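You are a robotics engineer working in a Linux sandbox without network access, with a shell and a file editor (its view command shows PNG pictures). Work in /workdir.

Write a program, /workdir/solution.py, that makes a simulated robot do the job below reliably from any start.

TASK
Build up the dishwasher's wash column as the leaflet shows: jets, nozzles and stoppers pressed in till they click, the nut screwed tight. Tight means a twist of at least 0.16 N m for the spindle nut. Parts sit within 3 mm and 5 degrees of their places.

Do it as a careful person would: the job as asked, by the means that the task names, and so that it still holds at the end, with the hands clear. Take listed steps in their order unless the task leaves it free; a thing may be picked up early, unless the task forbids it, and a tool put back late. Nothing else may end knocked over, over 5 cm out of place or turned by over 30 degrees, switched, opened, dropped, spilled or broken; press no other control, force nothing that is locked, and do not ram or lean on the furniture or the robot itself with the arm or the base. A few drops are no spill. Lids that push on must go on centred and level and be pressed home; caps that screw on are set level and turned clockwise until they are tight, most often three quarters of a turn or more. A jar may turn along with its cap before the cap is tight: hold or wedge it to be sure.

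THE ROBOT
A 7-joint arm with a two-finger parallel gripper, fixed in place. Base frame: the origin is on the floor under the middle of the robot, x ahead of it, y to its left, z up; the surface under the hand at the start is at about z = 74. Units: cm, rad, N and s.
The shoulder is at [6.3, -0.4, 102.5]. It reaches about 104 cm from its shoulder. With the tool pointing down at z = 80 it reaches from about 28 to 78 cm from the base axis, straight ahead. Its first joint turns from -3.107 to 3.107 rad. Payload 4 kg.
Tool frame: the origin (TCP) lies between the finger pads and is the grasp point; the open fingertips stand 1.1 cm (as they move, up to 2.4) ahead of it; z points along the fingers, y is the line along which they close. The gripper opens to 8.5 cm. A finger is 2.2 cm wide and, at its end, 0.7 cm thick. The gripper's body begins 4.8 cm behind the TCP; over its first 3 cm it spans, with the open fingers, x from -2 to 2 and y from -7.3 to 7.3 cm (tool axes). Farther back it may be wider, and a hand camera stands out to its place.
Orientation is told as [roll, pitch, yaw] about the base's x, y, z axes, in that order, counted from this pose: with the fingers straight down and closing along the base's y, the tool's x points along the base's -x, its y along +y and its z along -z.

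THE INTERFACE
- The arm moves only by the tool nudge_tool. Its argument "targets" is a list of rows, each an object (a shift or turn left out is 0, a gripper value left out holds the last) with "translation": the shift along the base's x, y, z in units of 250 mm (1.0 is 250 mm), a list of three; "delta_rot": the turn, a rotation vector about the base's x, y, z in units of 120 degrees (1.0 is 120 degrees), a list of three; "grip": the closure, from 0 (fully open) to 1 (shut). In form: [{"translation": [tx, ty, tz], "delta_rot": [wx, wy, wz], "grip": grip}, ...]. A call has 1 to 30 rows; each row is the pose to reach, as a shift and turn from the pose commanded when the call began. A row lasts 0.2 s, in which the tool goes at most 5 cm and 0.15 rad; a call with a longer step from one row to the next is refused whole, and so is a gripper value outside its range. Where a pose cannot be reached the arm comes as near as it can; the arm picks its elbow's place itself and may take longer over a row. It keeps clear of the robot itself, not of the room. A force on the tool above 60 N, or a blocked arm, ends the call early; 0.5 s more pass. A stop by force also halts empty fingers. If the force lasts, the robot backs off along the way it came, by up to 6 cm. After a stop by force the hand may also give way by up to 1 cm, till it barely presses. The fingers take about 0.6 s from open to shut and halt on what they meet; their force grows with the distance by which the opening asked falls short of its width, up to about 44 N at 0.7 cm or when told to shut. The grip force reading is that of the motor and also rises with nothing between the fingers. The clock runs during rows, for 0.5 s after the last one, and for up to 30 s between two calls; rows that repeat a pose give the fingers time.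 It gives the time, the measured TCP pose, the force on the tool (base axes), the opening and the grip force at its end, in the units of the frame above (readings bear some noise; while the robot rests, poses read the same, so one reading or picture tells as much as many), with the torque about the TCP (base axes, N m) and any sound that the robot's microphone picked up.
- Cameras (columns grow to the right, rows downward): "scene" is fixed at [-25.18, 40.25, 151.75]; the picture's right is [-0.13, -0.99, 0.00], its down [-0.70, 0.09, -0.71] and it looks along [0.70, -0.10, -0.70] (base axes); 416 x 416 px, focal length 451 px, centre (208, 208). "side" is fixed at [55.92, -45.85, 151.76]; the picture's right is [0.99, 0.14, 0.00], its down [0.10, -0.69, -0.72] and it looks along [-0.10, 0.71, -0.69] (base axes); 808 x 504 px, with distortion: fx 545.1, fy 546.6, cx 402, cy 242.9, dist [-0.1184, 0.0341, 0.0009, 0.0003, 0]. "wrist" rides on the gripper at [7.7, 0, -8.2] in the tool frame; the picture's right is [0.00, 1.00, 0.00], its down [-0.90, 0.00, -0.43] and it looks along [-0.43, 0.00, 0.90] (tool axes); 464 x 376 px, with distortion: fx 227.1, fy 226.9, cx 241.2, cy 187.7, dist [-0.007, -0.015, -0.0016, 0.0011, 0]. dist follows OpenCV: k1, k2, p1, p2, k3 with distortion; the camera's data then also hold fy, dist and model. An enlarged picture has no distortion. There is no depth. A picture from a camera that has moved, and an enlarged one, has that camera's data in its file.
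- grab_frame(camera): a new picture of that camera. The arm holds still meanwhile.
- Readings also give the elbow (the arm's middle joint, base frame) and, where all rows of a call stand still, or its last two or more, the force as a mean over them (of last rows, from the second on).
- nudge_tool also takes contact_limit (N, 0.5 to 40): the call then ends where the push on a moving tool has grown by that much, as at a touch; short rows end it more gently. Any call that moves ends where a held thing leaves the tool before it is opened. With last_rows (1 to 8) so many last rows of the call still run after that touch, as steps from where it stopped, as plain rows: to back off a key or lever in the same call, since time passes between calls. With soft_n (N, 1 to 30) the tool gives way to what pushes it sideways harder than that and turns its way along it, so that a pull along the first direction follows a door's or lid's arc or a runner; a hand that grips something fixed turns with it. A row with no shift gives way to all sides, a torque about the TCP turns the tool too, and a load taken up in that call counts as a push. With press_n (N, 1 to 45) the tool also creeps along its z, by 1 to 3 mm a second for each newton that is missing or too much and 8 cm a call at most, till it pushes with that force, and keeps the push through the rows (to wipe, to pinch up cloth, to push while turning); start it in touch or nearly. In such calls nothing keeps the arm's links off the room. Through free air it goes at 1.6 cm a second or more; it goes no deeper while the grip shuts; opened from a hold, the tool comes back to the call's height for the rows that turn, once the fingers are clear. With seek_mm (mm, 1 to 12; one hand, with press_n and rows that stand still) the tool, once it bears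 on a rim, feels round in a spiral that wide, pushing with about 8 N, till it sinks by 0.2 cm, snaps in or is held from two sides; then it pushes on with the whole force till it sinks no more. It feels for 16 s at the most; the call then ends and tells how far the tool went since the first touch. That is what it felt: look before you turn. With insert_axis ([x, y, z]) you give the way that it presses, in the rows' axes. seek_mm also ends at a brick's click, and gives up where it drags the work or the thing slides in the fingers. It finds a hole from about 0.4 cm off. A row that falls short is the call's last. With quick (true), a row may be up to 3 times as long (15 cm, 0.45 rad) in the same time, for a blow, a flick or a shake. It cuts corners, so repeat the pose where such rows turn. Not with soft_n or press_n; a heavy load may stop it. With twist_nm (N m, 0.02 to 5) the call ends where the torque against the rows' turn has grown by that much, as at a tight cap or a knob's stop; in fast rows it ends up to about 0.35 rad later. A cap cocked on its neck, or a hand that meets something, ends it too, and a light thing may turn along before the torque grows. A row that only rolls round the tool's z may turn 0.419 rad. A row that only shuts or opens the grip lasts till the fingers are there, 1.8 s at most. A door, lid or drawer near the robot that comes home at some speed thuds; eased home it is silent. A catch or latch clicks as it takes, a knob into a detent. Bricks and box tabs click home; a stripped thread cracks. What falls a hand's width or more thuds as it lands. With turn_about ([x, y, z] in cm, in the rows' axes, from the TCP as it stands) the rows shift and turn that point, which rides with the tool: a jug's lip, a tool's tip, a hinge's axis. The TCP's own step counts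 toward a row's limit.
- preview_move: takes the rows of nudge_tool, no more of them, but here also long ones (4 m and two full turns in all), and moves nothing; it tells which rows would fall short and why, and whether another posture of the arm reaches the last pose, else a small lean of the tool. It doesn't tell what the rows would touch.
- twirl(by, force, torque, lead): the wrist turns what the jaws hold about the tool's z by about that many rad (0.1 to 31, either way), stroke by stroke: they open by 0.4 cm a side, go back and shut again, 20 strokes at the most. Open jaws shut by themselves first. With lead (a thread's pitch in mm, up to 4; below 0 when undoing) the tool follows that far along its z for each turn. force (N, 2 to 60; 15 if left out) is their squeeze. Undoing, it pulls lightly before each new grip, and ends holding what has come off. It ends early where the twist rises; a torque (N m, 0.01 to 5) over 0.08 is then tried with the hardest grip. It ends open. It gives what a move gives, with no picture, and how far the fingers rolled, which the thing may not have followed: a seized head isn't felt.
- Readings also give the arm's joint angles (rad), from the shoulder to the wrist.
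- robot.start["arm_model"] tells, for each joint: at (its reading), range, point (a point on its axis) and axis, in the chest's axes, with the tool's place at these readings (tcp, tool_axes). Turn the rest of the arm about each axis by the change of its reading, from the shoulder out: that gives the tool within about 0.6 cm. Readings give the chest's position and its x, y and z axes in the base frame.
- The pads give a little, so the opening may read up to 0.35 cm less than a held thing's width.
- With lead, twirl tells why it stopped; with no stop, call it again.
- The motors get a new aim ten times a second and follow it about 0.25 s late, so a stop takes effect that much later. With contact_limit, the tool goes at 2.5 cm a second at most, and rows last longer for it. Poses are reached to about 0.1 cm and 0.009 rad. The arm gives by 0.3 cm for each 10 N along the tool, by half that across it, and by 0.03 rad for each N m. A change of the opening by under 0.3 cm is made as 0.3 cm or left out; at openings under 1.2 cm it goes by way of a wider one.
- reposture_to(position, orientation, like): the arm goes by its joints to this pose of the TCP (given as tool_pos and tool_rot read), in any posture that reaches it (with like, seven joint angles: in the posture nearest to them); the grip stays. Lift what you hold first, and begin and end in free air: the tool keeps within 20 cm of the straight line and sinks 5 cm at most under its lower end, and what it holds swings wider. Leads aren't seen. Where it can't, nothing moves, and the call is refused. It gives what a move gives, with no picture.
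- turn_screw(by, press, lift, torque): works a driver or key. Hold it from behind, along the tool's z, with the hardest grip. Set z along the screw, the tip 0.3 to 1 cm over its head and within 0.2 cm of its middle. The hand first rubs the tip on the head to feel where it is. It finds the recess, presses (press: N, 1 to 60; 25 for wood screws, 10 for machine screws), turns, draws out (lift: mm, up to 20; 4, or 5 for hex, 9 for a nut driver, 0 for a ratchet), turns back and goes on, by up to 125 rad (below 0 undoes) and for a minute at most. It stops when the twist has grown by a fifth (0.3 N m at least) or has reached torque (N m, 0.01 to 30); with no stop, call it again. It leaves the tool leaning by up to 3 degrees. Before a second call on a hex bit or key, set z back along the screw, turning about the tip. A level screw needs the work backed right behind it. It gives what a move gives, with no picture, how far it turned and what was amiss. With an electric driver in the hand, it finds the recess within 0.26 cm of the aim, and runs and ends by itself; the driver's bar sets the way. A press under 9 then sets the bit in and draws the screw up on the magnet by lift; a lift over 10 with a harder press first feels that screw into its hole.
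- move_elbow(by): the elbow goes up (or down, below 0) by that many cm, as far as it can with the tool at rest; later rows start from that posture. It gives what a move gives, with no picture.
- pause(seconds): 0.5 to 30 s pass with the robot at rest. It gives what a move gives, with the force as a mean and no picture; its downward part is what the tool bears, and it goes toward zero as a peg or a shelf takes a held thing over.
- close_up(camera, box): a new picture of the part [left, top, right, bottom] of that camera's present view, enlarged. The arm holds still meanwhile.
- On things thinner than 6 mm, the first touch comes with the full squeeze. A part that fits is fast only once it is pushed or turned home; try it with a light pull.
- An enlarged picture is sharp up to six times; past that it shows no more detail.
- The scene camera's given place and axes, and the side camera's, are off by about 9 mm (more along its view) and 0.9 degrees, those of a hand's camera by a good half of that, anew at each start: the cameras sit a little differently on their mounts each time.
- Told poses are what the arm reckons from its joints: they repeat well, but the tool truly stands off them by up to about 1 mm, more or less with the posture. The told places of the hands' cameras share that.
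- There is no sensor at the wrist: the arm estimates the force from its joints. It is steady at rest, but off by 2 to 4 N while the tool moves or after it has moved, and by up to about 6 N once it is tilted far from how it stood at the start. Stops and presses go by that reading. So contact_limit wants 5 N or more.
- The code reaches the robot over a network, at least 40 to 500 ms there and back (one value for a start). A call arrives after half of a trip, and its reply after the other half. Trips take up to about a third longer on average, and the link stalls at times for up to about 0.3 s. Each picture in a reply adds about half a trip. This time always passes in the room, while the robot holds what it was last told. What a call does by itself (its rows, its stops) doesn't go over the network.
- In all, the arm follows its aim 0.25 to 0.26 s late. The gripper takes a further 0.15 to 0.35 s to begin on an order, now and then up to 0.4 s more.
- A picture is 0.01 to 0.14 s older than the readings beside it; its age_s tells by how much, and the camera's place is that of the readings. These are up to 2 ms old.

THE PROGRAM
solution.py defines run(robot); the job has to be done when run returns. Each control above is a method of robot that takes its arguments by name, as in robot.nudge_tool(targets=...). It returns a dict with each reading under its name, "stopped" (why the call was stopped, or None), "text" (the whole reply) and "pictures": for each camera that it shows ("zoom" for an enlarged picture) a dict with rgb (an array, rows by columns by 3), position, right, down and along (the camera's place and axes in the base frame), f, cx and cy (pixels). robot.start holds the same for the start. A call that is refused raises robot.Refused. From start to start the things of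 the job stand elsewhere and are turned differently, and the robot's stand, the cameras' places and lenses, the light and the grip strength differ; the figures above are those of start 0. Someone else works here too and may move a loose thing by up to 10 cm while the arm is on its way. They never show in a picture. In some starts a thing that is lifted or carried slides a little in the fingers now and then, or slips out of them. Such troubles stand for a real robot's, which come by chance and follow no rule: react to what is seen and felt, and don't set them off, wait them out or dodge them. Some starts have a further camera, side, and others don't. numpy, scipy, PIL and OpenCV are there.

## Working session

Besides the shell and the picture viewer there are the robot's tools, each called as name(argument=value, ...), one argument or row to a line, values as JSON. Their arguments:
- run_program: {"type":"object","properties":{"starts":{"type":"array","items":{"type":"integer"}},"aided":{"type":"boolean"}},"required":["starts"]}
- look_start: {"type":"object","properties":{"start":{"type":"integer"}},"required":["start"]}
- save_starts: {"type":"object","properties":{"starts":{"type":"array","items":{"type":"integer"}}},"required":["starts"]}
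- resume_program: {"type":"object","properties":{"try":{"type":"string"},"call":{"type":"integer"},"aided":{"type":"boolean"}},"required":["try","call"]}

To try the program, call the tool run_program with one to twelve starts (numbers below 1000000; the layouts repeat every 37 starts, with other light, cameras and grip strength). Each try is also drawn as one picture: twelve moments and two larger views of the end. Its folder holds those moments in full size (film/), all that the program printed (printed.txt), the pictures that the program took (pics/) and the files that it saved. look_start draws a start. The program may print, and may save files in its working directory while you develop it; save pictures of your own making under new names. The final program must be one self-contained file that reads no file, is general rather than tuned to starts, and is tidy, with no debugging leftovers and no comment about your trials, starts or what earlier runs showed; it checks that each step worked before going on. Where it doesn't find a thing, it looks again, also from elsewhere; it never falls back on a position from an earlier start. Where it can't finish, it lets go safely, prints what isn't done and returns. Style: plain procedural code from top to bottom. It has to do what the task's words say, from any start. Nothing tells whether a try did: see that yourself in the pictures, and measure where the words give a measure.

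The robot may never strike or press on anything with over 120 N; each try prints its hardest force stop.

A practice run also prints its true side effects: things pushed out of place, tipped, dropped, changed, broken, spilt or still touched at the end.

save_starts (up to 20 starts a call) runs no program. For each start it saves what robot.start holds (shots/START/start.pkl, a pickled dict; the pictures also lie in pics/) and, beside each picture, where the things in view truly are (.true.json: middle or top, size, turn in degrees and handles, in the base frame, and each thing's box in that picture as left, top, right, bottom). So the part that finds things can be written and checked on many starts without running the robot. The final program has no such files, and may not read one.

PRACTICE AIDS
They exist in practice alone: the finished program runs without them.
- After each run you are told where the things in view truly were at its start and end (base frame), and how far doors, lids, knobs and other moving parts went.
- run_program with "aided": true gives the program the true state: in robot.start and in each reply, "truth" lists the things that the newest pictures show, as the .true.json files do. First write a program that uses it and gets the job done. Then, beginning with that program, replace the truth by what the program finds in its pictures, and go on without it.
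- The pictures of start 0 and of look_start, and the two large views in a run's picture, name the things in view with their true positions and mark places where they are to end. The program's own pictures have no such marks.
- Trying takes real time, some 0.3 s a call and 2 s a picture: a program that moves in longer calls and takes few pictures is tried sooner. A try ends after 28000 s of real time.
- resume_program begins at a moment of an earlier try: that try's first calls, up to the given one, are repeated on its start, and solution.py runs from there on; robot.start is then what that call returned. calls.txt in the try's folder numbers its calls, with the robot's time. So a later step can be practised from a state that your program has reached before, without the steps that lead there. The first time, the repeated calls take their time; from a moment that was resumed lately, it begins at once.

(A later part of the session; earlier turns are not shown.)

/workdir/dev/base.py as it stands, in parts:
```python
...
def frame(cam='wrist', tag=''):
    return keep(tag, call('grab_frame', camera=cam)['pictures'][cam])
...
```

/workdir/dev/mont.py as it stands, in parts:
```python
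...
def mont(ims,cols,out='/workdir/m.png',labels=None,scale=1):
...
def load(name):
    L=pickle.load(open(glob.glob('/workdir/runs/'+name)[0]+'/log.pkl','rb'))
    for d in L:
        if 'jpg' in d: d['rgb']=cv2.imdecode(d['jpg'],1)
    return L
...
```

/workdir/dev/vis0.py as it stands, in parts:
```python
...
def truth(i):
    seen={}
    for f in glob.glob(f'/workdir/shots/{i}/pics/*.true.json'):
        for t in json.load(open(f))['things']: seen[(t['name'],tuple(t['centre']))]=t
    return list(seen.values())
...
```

View /workdir/m1.png

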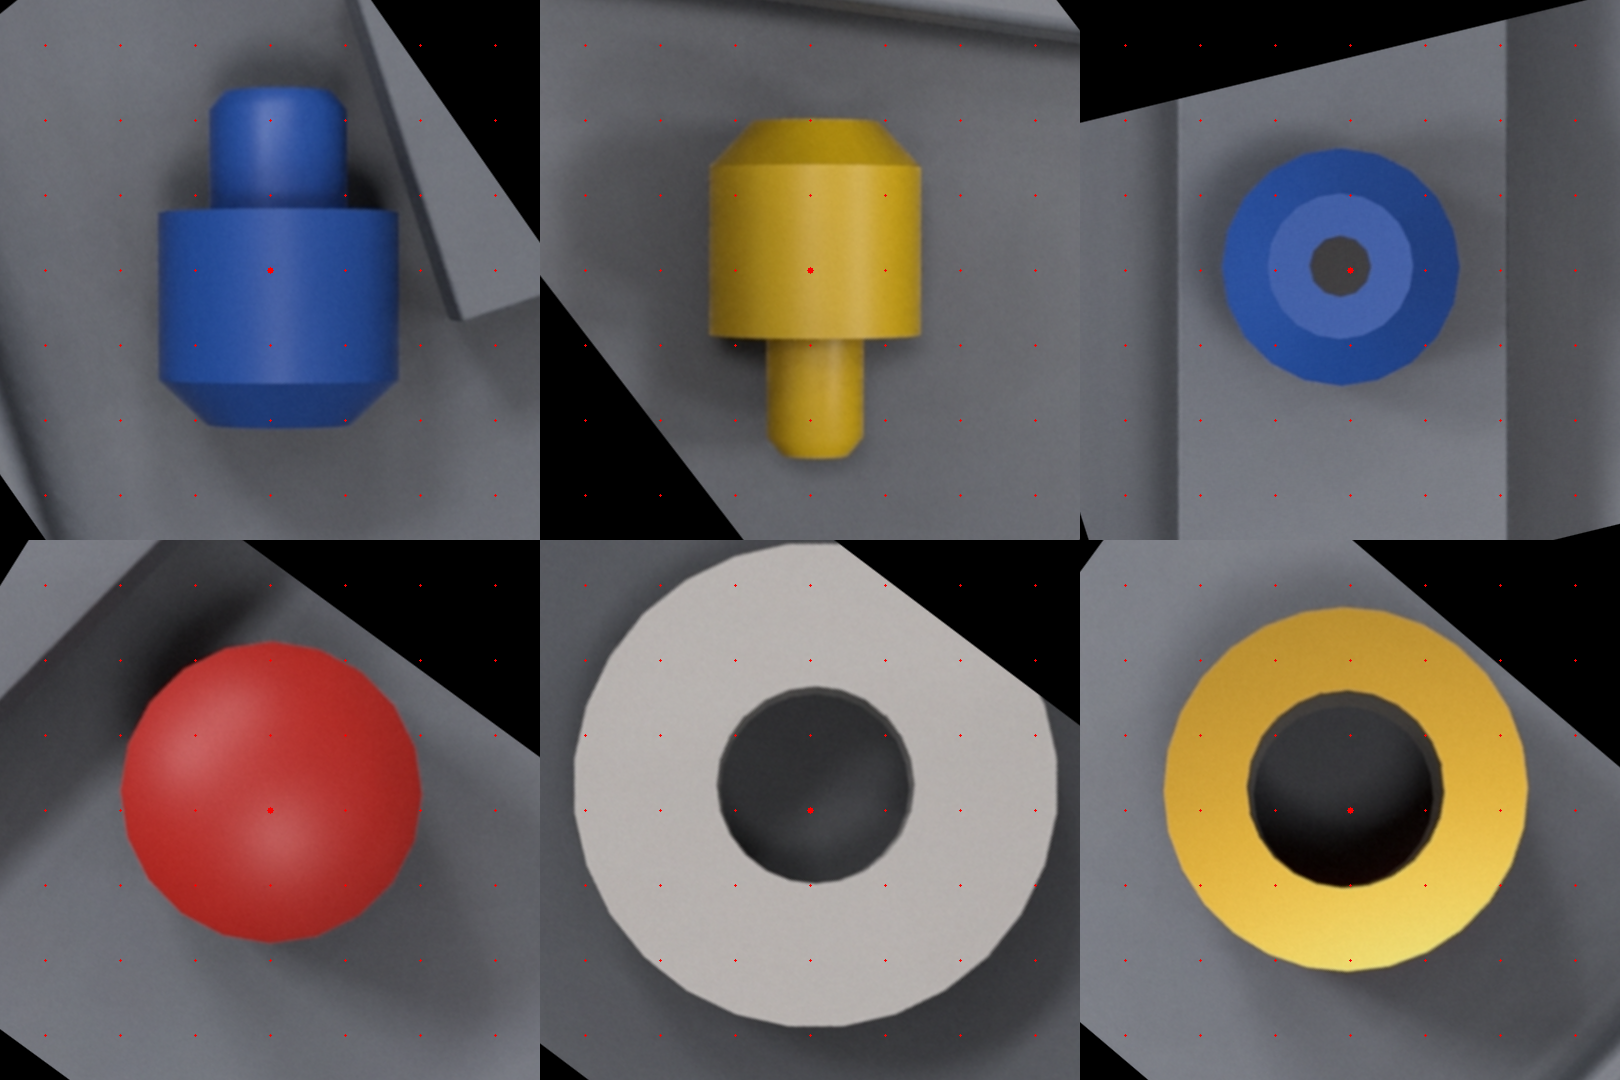

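View /workdir/m.png

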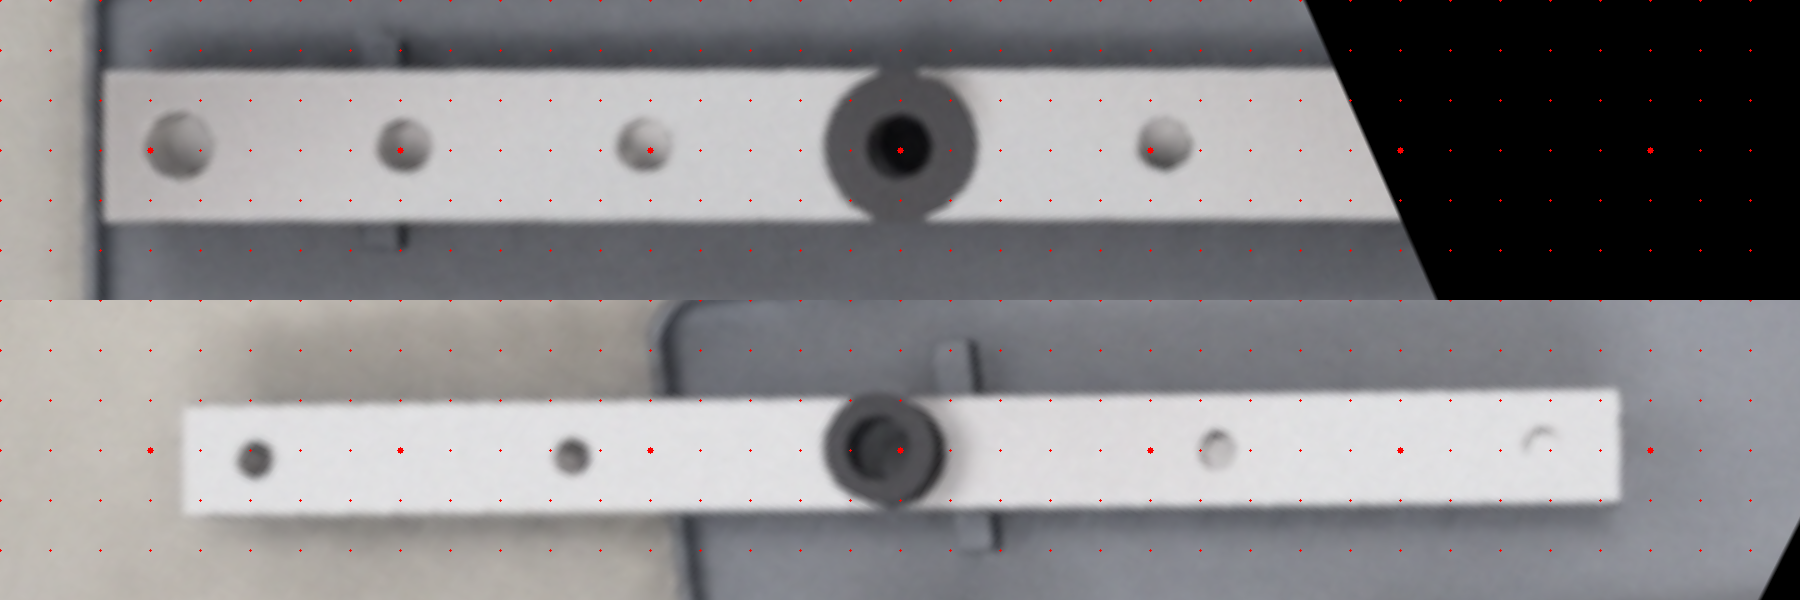

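```bash
cd /workdir/dev; cat > a_head.py <<'E'
"""Builds up the dishwasher's wash column in the order of the leaflet.

Lengths are in cm, angles in rad, forces in N. A pose is a position and a rotation matrix. The
hand's attitude is told by its heading (where the side with the camera points) and its lean about
the closing line (above 0 the camera is on the upper side).
"""
import cv2
import numpy as np
from scipy.optimize import least_squares
from scipy.spatial.transform import Rotation

UP = np.array([0.0, 0.0, 1.0])

# Turned parts as (radius, height) outlines. Height 0 is the face that a part is seated on.
PROFILE = {
    'jet': [(0, -0.8), (0.33, -0.8), (0.45, -0.68), (0.45, 0), (0.8, 0), (0.8, 1.1), (0.48, 1.4), (0, 1.4)],
    'nozzle': [(0, -0.8), (0.2, -0.8), (0.32, -0.68), (0.32, 0), (0.7, 0), (0.7, 1.1), (0.42, 1.4), (0, 1.4)],
    'stopper': [(0, -0.8), (0.48, -0.8), (0.6, -0.68), (0.6, 0), (1.0, 0), (1.0, 1.1), (0, 1.3)],
    'bung': [(0, -2.0), (0.88, -2.0), (1.0, -1.88), (1.0, 0), (1.3, 0), (1.3, 1.45), (1.15, 1.6), (0, 1.6)],
    'ring': [(0.65, 0), (1.6, 0), (1.6, 0.8), (0.65, 0.8)],
    'bush': [(0.65, 0), (1.2, 0), (1.2, 1.6), (0.65, 1.6)],
    'nut': [(0.55, 0), (1.5, 0), (1.5, 1.6), (0.55, 1.6)],
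    'cup': [(0, 0), (2.15, 0), (2.15, 3.4), (1.95, 3.4), (1.95, 0.2), (0, 0.2)],
}
# Spray arms, from the middle of the upper face; holes are (distance from the hub, radius).
ARM = {
    'wash arm': dict(length=32.0, width=3.0, depth=1.6, hub=(1.5, 1.0), holes=[(5.2, 0.52), (10.0, 0.52), (14.4, 0.67)]),
    'rinse arm': dict(length=29.0, width=2.2, depth=1.2, hub=(1.15, 0.8), holes=[(6.5, 0.38), (13.0, 0.38)]),
}
# The column, from the middle of its block's upper face.
BLOCK = (20.0, 14.0, 3.0)
CUP_WELLS, CUP_WELL_RADIUS = [(6.2, 1.2), (-6.2, 1.2)], 2.275
BUNG_WELL, BUNG_WELL_RADIUS = (0.0, -4.7), 1.075
BOSS_HEIGHT, SPINDLE_HEIGHT = 2.0, 11.35

state = {}
E
cat > b_geom.py <<'E'


# ---------------------------------------------------------------- geometry

def wrap(angle):
    return (angle + np.pi) % (2 * np.pi) - np.pi


def unit(vector):
    return vector / np.linalg.norm(vector, axis=-1, keepdims=True)


def flat(angle):
    return np.array([np.cos(angle), np.sin(angle), 0.0])


def bearing(vector):
    return np.arctan2(vector[1], vector[0])


def turned(vector):
    return Rotation.from_rotvec(vector).as_matrix()


def turn_between(first, second):
    return Rotation.from_matrix(second @ first.T).as_rotvec()


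def frame_along(axis):
    """A rotation whose z is the given axis."""
    side = unit(np.cross([1, 0, 0] if abs(axis[2]) > 0.7 else UP, axis))
    return np.stack([side, np.cross(axis, side), axis], 1)


def circle(x, y, z, radius, count=32):
    """Edge samples, each a point and its tangent."""
    a = (np.arange(count) + 0.5) * 2 * np.pi / count
    return np.stack([x + radius * np.cos(a), y + radius * np.sin(a), z + 0 * a, -np.sin(a), np.cos(a), 0 * a], 1)


def segment(start, end, spacing):
    start, run = np.array(start, float), np.subtract(end, start)
    count = max(2, int(np.linalg.norm(run) / spacing))
    return np.hstack([start + np.outer((np.arange(count) + 0.5) / count, run), np.tile(unit(run), (count, 1))])


def rectangle(length, width, z, spacing=0.5):
    corners = [(a * length / 2, b * width / 2, z) for a, b in ((-1, -1), (1, -1), (1, 1), (-1, 1))]
    return np.vstack([segment(corners[i - 1], corners[i], spacing) for i in range(4)])


def placed(edges, pos, rot):
    return np.hstack([edges[:, :3] @ rot.T + pos, edges[:, 3:] @ rot.T])


def inside_part(kind, points):
    """Which points, in a turned part's own frame, lie in its material."""
    if ('section', kind) not in state:
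        section = np.zeros((400, 150), np.uint8)
        cv2.fillPoly(section, [np.int32(np.round(np.array(PROFILE[kind]) * 50 + [0, 150]))], 1)
        state['section', kind] = cv2.erode(section, np.ones((3, 3), np.uint8)) > 0
    r = np.clip(np.hypot(points[..., 0], points[..., 1]) * 50 + 0.5, 0, 149).astype(int)
    return state['section', kind][np.clip(points[..., 2] * 50 + 150.5, 0, 399).astype(int), r]


def outline(kind, eye):
    """The edges of a thing that show from the point eye, both in the thing's own frame."""
    if kind == 'column':
        return np.vstack([rectangle(*BLOCK[:2], 0), circle(*BUNG_WELL, 0, BUNG_WELL_RADIUS, 24),
                          circle(0, 0, BOSS_HEIGHT, 1.7, 24), circle(0, 0, SPINDLE_HEIGHT, 0.5, 16)]
                         + [circle(x, y, 0, CUP_WELL_RADIUS, 40) for x, y in CUP_WELLS])
    if kind in ARM:
        arm = ARM[kind]
        radius, height = arm['hub']
        rim = rectangle(arm['length'], arm['width'], 0, 0.3)
        return np.vstack([rim[np.abs(rim[:, 0]) > radius + 0.5], circle(0, 0, height, radius), circle(0, 0, height, 0.67, 20)]
                         + [circle(side * x, 0, 0, r, 20) for x, r in arm['holes'] for side in (-1, 1)])
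    profile = PROFILE[kind]
    edges = [circle(0, 0, z, r, int(16 + 20 * r)) for r, z in profile if r > 0]
    for (r0, z0), (r1, z1) in zip(profile, profile[1:]):
        if z1 - z0 > 0.25:
            cosine = (r0 + (r1 - r0) * (eye[2] - z0) / (z1 - z0)) / max(np.hypot(eye[0], eye[1]), 1e-6)
            for side in (-1, 1) if abs(cosine) < 1 else ():
                way = flat(bearing(eye) + side * np.arccos(cosine))
                edges.append(segment(r0 * way + z0 * UP, r1 * way + z1 * UP, 0.1))
    edges = np.vstack(edges)
    sight = edges[:, None, :3] + np.geomspace(0.08, 5, 30)[:, None] * unit(eye - edges[:, :3])[:, None]
    return edges[~inside_part(kind, sight).any(1)]
E
cat > c_pic.py <<'E'


# ---------------------------------------------------------------- pictures

def as_view(picture):
    """A picture with its camera's place as told, and as corrected by the calibration."""
    left, _, right = np.linalg.svd(np.stack([picture['right'], picture['down'], picture['along']], 1))
    view = dict(picture, told=(np.array(picture['position'], float), left @ right), hand=(state['pos'], state['rot']),
                width=state['width'], smooth=cv2.GaussianBlur(picture['rgb'].astype(np.float32), (0, 0), 1.0))
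    return corrected(view, state['camera error'])


def corrected(view, error):
    pos, rot = view['told']
    return dict(view, pos=pos + rot @ error[:3], rot=rot @ turned(error[3:]))


def project(view, points):
    local = (np.asarray(points, float) - view['pos']) @ view['rot']
    depth = np.maximum(local[..., 2], 1e-3)
    return np.stack([view['cx'] - 0.5 + view['f'] * local[..., 0] / depth,
                     view['cy'] - 0.5 + view['f'] * local[..., 1] / depth], -1)


def sight_lines(view, pixels):
    x, y = np.moveaxis((np.asarray(pixels, float) + 0.5 - [view['cx'], view['cy']]) / view['f'], -1, 0)
    return unit(np.stack([x, y, np.ones_like(x)], -1) @ view['rot'].T)


def on_level(view, pixels, z):
    rays = sight_lines(view, pixels)
    return view['pos'] + rays * ((z - view['pos'][2]) / rays[..., 2])[..., None]


def in_picture(view, pixels, margin=0):
    height, width = view['rgb'].shape[:2]
    return np.all((pixels >= margin) & (pixels <= [width - 1 - margin, height - 1 - margin]), -1)


def sample(image, pixels):
    pixels = np.clip(pixels, -9, 9999).astype(np.float32)
    return cv2.remap(image, pixels[..., 0], pixels[..., 1], cv2.INTER_LINEAR)


def pixels_and_normals(view, edges):
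    pixels = project(view, edges[:, :3])
    along = unit(project(view, edges[:, :3] + 0.01 * edges[:, 3:]) - pixels + 1e-9)
    return pixels, along[:, ::-1] * [1, -1]


def snap(view, edges, reach, shift=0):
    """For each edge sample: the picture's nearest clear edge, its normal and a weight."""
    pixels, normals = pixels_and_normals(view, edges)
    pixels = pixels + shift
    steps = np.arange(-int(reach) - 3, int(reach) + 4)
    strip = sum(sample(view['smooth'], pixels[:, None] + steps[:, None] * normals[:, None] + aside * (normals[:, ::-1] * [-1, 1])[:, None])
                for aside in (-1.5, 0, 1.5)) / 3
    slope = np.linalg.norm(strip[:, 2:] - strip[:, :-2], axis=-1) / 2
    middle, steps = slope[:, 1:-1], steps[2:-2]
    merit = np.sqrt(middle) * (middle >= slope[:, :-2]) * (middle > slope[:, 2:]) * np.exp(-0.5 * (steps / reach) ** 2)
    best, rows = merit.argmax(1), np.arange(len(edges))
    before, peak, after = (slope[rows, best + k] for k in range(3))
    offset = steps[best] + np.clip(0.5 * (before - after) / np.minimum(before - 2 * peak + after, -1e-6), -0.5, 0.5)
    weight = np.clip((peak - 1.0) / 3, 0, 1) * (merit.max(1) > 0) * in_picture(view, pixels, reach + 4)
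    return pixels + offset[:, None] * normals, normals, weight


def best_shift(view, edges, reach, stride=2):
    """The shift in the picture that lays the edge samples best on its edges, and how well (0 to 1)."""
    if ('grain', stride) not in view:
        soft = cv2.GaussianBlur(view['smooth'], (0, 0), 0.5 * stride)
        dx, dy = (cv2.Sobel(soft, cv2.CV_32F, *order)[::stride, ::stride] / 8 for order in ((1, 0), (0, 1)))
        scale = (dx * dx + dy * dy).sum(-1) + 4
        view['grain', stride] = np.dstack([(dx * dx - dy * dy).sum(-1) / scale, 2 * (dx * dy).sum(-1) / scale])
    pixels, normals = pixels_and_normals(view, edges)
    count = int(reach / stride)
    cells = np.round(pixels / stride).astype(int)
    grain = cv2.copyMakeBorder(view['grain', stride], *[2 * count] * 4, cv2.BORDER_CONSTANT)
    total = np.zeros((2 * count + 1, 2 * count + 1), np.float32)
    for (x, y), (nx, ny) in zip(cells + count, normals):
        patch = grain[y:y + 2 * count + 1, x:x + 2 * count + 1]
        if min(x, y) >= 0 and patch.shape[:2] == total.shape:
            total += patch[..., 0] * np.float32(nx * nx - ny * ny) + patch[..., 1] * np.float32(2 * nx * ny)
    y, x = np.unravel_index(total.argmax(), total.shape)
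    return stride * np.array([x - count, y - count]), total.max() / len(edges)


def behind_fingers(view, points):
    """Which points the fingers hide in a picture of the hand's camera."""
    pos, rot = view['hand']
    eye, local = (view['pos'] - pos) @ rot, (points - pos) @ rot
    hidden = np.zeros(len(points), bool)
    for low, high in hand_boxes(view['width'])[:FINGER_BOXES]:
        near, far = np.sort([(low - 0.06 - eye) / (local - eye + 1e-9), (high + 0.06 - eye) / (local - eye + 1e-9)], 0)
        hidden |= near.max(1) < np.minimum(far.min(1), 1)
    return hidden


def seen_edges(view, kind, pos, rot, hidden=None):
    """The edge samples of a thing that show in the view, in the thing's own frame."""
    edges = outline(kind, (view['pos'] - pos) @ rot)
    points = edges[:, :3] @ rot.T + pos
    keep = ~behind_fingers(view, points) & in_picture(view, project(view, points), 6)
    return edges[keep if hidden is None else keep & ~hidden(view, edges[:, :3])]


def fit(views, kind, pos, rot, play, reaches=(5, 3, 2, 2), axes=np.eye(3), shifts=None, hidden=None):
    """Lays a thing's outline on the edges in the views.

    play tells how far it may be from the given pose, in shifts along and turns about the axes.
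    Returns the pose and the share of the outline that the pictures bear out.
    """
    change, stiffness = np.zeros(6), 1 / np.array(play, float) ** 2
    start_pos, start_rot, share = pos, rot, 0.0
    for index, reach in enumerate(reaches):
        marks = []
        for number, view in enumerate(views):
            edges = seen_edges(view, kind, pos, rot, hidden)
            if len(edges) > 4:
                shift = shifts[number] if shifts and index == 0 else 0
                marks.append((view, edges[:, :3], *snap(view, placed(edges, pos, rot), reach, shift)))
        if not marks:
            return pos, rot, 0.0
        for tolerance in (20 * reach if shifts and index == 0 else reach, reach / 2, reach / 3):
            rows, errors = [], []
            for view, points, found, normals, _ in marks:
                lever = points @ rot.T
                pixels = project(view, pos + lever)
                slope = np.stack([((project(view, pos + lever + 0.01 * way) - pixels) * normals).sum(1) * 100 for way in axes.T], 1)
                rows.append(np.hstack([slope, np.cross(lever @ axes, slope)]))
                errors.append(((found - pixels) * normals).sum(1))
            rows, errors, clear = np.vstack(rows), np.concatenate(errors), np.concatenate([m[4] for m in marks])
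            weights = 0.3 * clear / (1 + (errors / tolerance) ** 2) ** 2
            change += np.linalg.solve(rows.T @ (weights[:, None] * rows) + np.diag(stiffness), rows.T @ (weights * errors) - stiffness * change)
            pos, rot = start_pos + axes @ change[:3], turned(axes @ change[3:]) @ start_rot
        share = np.mean(clear * (np.abs(errors) < 1.2))
    return pos, rot, share
E
cat > d_hand.py <<'E'


# ---------------------------------------------------------------- the hand

SHOULDER = np.array([6.0, 0.0, 102.5])
UPPER_ARM, FOREARM, WRIST_TO_TOOL = 42.1, 31.4, 31.0
CAMERA = np.array([7.7, 0.0, -8.2])
FULL_WIDTH, PAD_HALF_WIDTH = 8.5, 1.1
FINGER_BOXES = 7


def tip_reach(width):
    """How far the fingertips stand ahead of the tool point at this opening."""
    return np.interp(width, [0, 1.7, 3.0, 4.3, 6.0, 7.3, 8.5], [2.4, 2.39, 2.32, 2.19, 1.88, 1.55, 1.1])


def hand_boxes(width):
    """The hand as boxes in the tool frame: pads, fingers, links and palm, then wrist, camera and plug."""
    tip, half = tip_reach(width), width / 2
    boxes = []
    for x, inner, outer, back, front in ((1.1, half, half + 0.75, tip - 3.75, tip), (0.8, half + 0.7, half + 1.45, tip - 3.75, tip - 0.9),
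                                         (1.95, max(half - 1.6, 0.1), 6.3 + half / 4, -7.8, tip - 3.6)):
        boxes += [([-x, inner, back], [x, outer, front]), ([-x, -outer, back], [x, -inner, front])]
    boxes += [([-2.0, -4.0, -8.0], [2.0, 4.0, -4.8]), ([-4.0, -4.0, -12.0], [4.0, 4.0, -7.8]), ([-4.7, -4.7, -36.0], [4.7, 4.7, -12.0]),
              ([4.0, -1.4, -11.2], [10.1, 1.4, -7.5]), ([4.0, -4.6, -16.0], [7.6, 4.6, -11.2]), ([-6.4, -1.6, -13.0], [-4.0, 1.6, -8.4])]
    return np.array(boxes)


def attitude(heading, lean=0.0):
    return turned((heading + np.pi) * UP) @ turned([0, lean, 0]) @ np.diag([-1.0, 1.0, -1.0])


def heading_of(rot):
    return bearing(rot[:, 1]) + np.pi / 2


def lean_of(rot):
    return np.arctan2(rot[:, 2] @ flat(heading_of(rot)), -rot[2, 2])


def azimuth(pos):
    return bearing(pos - SHOULDER)


def posture(pos, rot):
    """The joint angles for a tool pose with the elbow up, or None beyond the arm's reach."""
    wrist = pos - WRIST_TO_TOOL * rot[:, 2] - SHOULDER
    span = np.linalg.norm(wrist)
    if not 28 < span < UPPER_ARM + FOREARM - 0.6:
        return None
    elbow = np.arccos((span ** 2 - UPPER_ARM ** 2 - FOREARM ** 2) / (2 * UPPER_ARM * FOREARM))
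    shoulder = np.arccos(wrist[2] / span) - np.arctan2(FOREARM * np.sin(elbow), UPPER_ARM + FOREARM * np.cos(elbow))
    turn = bearing(wrist)
    forearm = np.sin(shoulder + elbow) * flat(turn) + np.cos(shoulder + elbow) * UP
    level, hinge = flat(turn + np.pi / 2), unit(np.cross(forearm, rot[:, 2]) + 1e-9)
    return np.array([turn, shoulder, 0.0, elbow, np.arctan2(np.cross(hinge, level) @ forearm, hinge @ level),
                     np.arccos(forearm @ rot[:, 2]), np.arctan2(hinge @ rot[:, 0], -hinge @ rot[:, 1])])


def reachable(pos, rot):
    joints = posture(pos, rot)
    return joints is not None and abs(joints[4]) < 2.2 and 0.3 < joints[5] < 1.95 and abs(joints[6]) < 2.85


def act(name, **arguments):
    reply = getattr(state['robot'], name)(**arguments)
    take_readings(reply)
    return reply


def take_readings(reply):
    if 'tool_pos' in reply:
        state['pos'], state['width'] = np.array(reply['tool_pos'], float), reply['width']
        state['rot'] = Rotation.from_euler('xyz', reply['tool_rot']).as_matrix() @ np.diag([-1.0, 1.0, -1.0])
        state['aim'], state['reply'] = (state['pos'], state['rot']), reply


def follow(path, width=None, **options):
    """Takes the tool through the poses of the path. Returns the last reply."""
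    while path:
        pos, rot = state['aim']
        rows = []
        for to_pos, to_rot in path[:30]:
            turn = turn_between(rot, to_rot)
            if np.linalg.norm(turn) > 2.8:
                break
            rows.append({'translation': ((to_pos - pos) / 25).tolist(), 'delta_rot': (turn / np.radians(120)).tolist()})
            if width is not None:
                rows[-1]['grip'] = float(np.clip(1 - width / FULL_WIDTH, 0, 1))
        reply = act('nudge_tool', targets=rows, **options)
        (pos, rot), path = path[len(rows) - 1], path[len(rows):]
        if reply['stopped']:
            break
        if np.linalg.norm(pos - state['pos']) < 0.13 and np.linalg.norm(turn_between(rot, state['rot'])) < 0.013:
            state['aim'] = (pos, rot)
        elif path and np.linalg.norm(pos - state['pos']) > 0.6:
            break
    return reply


def route(start, end, step=4.0):
    """Poses on the straight way between two poses; the hand turns the way that its wrist can."""
    ends = [np.array([azimuth(pos) + wrap(heading_of(rot) - azimuth(pos)), lean_of(rot)]) for pos, rot in (start, end)]
    if np.linalg.norm(turn_between(start[1], end[1])) < 0.3:
        ends[1][0] = ends[0][0] + wrap(ends[1][0] - ends[0][0])
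    count = int(max(np.linalg.norm(end[0] - start[0]) / step, np.linalg.norm(ends[1] - ends[0]) / 0.125)) + 1
    return [(start[0] + share * (end[0] - start[0]), attitude(*(ends[0] + share * (ends[1] - ends[0]))))
            for share in np.arange(1, count) / count] + [end]


def move(pos, rot=None, width=None, step=4.0, **options):
    return follow(route(state['aim'], (np.array(pos, float), state['aim'][1] if rot is None else rot), step), width, **options)


def shift(offset, step=4.0, **options):
    return move(state['aim'][0] + offset, None, step=step, **options)


def settle(pos, rot):
    """Goes to a pose and trims what the arm misses of it."""
    move(pos, rot)
    for _ in range(3):
        miss = pos - state['pos']
        if np.abs(miss).max() < 0.055 and np.linalg.norm(turn_between(rot, state['rot'])) < 0.011:
            break
        move(state['aim'][0] + np.clip(miss, -0.04, 0.04) if np.abs(miss).max() < 0.1 else pos, rot)
    return np.linalg.norm(pos - state['pos']) < 0.2


def set_width(width):
    return follow([state['aim']], width)


def picture_of(point, span):
    """An enlarged picture from the hand's camera, about span cm wide at the point."""
    lens = state['lens']
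    view = corrected(dict(lens, told=(state['pos'] + state['rot'] @ lens['pos'], state['rot'] @ lens['rot'])), state['camera error'])
    size = np.array(lens['size'], float)
    half = size / 2 * np.clip(span * lens['f'] / ((point - view['pos']) @ view['rot'][:, 2]) / size[0], 1 / 6, 0.95)
    middle = np.clip(project(view, point), half, size - half)
    aim = state['aim']
    picture = act('close_up', camera='wrist', box=np.r_[middle - half, middle + half].tolist())['pictures']['zoom']
    state['aim'] = aim
    return as_view(picture)


def note_lens(picture):
    axes = np.stack([picture['right'], picture['down'], picture['along']], 1)
    state['lens'] = dict(pos=(picture['position'] - state['pos']) @ state['rot'], rot=state['rot'].T @ axes, f=picture['f'],
                         cx=picture['cx'], cy=picture['cy'], size=picture['rgb'].shape[1::-1])
E
cat > e_cal.py <<'E'


# ---------------------------------------------------------------- calibration

def fingertip_edges(view, side):
    """The outline of one open pad's end as the hand's camera sees it."""
    edges = np.vstack([segment((1.1, side * 4.35, 0.66), (1.1, side * 4.85, 0.66), 0.04),
                       segment((1.1, side * 4.935, 0.55), (1.1, side * 4.935, -0.1), 0.05),
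                       segment((0.7, side * 4.25, 0.95), (-0.3, side * 4.25, 1.05), 0.1)])
    return placed(edges, *view['hand'])


def solve_camera(finger_views, column_views, pos, yaw):
    """The hand camera's mounting error and the column's pose, from pictures of the fingertips and the column."""
    guess = np.r_[state['camera error'], pos, yaw]

    def outlines(x):
        column = placed(outline('column', None), x[6:9], turned(x[9] * UP))
        return ([(view, fingertip_edges(view, side), 3.0) for view, side in finger_views]
                + [(view, column, 1.0) for view in column_views])

    def misses(x, marks):
        return np.concatenate([((project(corrected(view, x[:6]), edges[:, :3]) - found) * normals).sum(1) * weight * trust * np.r_[np.ones(24), np.zeros(len(edges) - 24)] ** (trust > 1)
                               for (view, edges, trust), (found, normals, weight) in zip(outlines(x), marks)] + [x[:3], x[3:6] * 60])

    for index, reach in enumerate((4, 4, 3, 2, 2)):
        marks = []
        for view, edges, trust in outlines(guess):
            view = corrected(view, guess[:6])
            marks.append(snap(view, edges, reach, best_shift(view, edges, view['f'] / (11 if trust > 1 else 15))[0] if index == 0 else 0))
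        result = least_squares(misses, guess, args=(marks,), loss='soft_l1' if index == 0 else 'cauchy', f_scale=1.0, x_scale='jac')
        guess = result.x
    return guess, result
E
cat > lib.py <<'E'
import glob
for f in sorted(glob.glob('/workdir/dev/[a-y]_*.py')): exec(compile(open(f).read(),f,'exec'))
from mont import mont, load
from vis0 import truth, grid
np.set_printoptions(precision=3,suppress=True,linewidth=170)
def old_view(d):
    state.update(pos=d['p'],rot=d['R'],width=d['width']); return as_view(d)
def draw(v,m,s=2,im=None,col=(255,0,255)):
    if im is None: im=cv2.resize(v['rgb'],None,fx=s,fy=s,interpolation=cv2.INTER_CUBIC)
    for u in project(v,m[:,:3]):
        if np.abs(u).max()<5000: cv2.circle(im,tuple(int(round(x)) for x in ((u+0.5)*s-0.5)*16),14,col,-1,cv2.LINE_AA,4)
    return im
E
cat > cal3.py <<'E'
from lib import *
ims=[]
for s in [0,3,4,6,12,19]:
    state['camera error']=np.zeros(6)
    L=load(f'004_start{s}'); t=[t for t in truth(s) if t['name']=='wash column'][0]
    V=[old_view(d) for d in L if d['tag']=='cal']; F=[old_view(d) for d in L if d['tag']=='tip']
    x,r=solve_camera([(F[0],-1),(F[1],1)],V,np.r_[t['centre'][:2],77],np.radians(t['yaw']))
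    n=len(fingertip_edges(F[0],1))*2
    print(s,x[6:9]-np.r_[t['centre'][:2],77],'yaw %.2f'%(np.degrees(x[9])-t['yaw']),x[:3],np.degrees(x[3:6]),'fing',np.abs(r.fun[:n]).mean().round(2),'med',np.median(np.abs(r.fun[n:][r.fun[n:]!=0])).round(3))
    np.save(f'err{s}.npy',x)
    ims+=[draw(corrected(F[k],x[:6]),fingertip_edges(F[k],2*k-1),1) for k in (0,1)]
    for d in L[24:27:2]: print('   ',posture(d['p'],d['R']),d['q']) if s==0 else 0
    for d in L[32:36]: print('   ',posture(d['p'],d['R']),d['q']) if s==0 else 0
mont(ims,4)
E
python3 cal3.py
```

```text
0 [ 0.017  0.159 -0.048] yaw 0.23 [-0.085 -0.07  -0.963] [ 0.144  0.248 -0.326] fing 0.72 med 0.177
    [ 0.62   0.546  0.     1.299  0.002  1.296 -2.444] [0.922, 0.574, 0.536, 1.312, -0.288, 1.33, -2.213]
    [ 0.626  0.451  0.     1.457  0.001  1.235 -0.837] [0.742, 0.45, 0.182, 1.463, -0.082, 1.237, -0.763]
    [ 0.003  0.791  0.     1.138 -0.499  1.565  2.238] [-0.223, 0.846, -0.49, 1.126, -0.188, 1.487, 2.023]
    [0.781 0.514 0.    1.32  0.253 1.366 1.308] [0.611, 0.534, -0.284, 1.312, 0.391, 1.4, 1.203]
    [ 0.379  0.513  0.     1.319 -0.251  1.366 -1.317] [0.576, 0.518, 0.337, 1.33, -0.41, 1.408, -1.185]
    [ 1.159  0.796  0.     1.129  0.498  1.574 -2.234] [1.398, 0.826, 0.515, 1.145, 0.182, 1.492, -2.005]
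3 [-0.055 -0.059  0.025] yaw -0.24 [-0.094 -0.154  0.079] [ 0.377  0.393 -0.059] fing 0.23 med 0.283
4 [-0.058 -0.077 -0.037] yaw -0.33 [ 0.011  0.065 -0.272] [ 0.162 -0.258  0.191] fing 0.2 med 0.325
6 [ 0.062 -0.071  0.052] yaw 0.03 [-0.223  0.656  0.253] [ 0.238  0.103 -0.184] fing 0.15 med 0.289
12 [-0.072 -0.035 -0.029] yaw 0.53 [ 0.025  0.489 -0.055] [ 0.514  0.118 -0.145] fing 0.5 med 0.291
19 [-0.032  0.054  0.043] yaw 0.14 [-0.373 -0.241 -0.924] [0.049 0.873 0.49 ] fing 0.91 med 0.244
```

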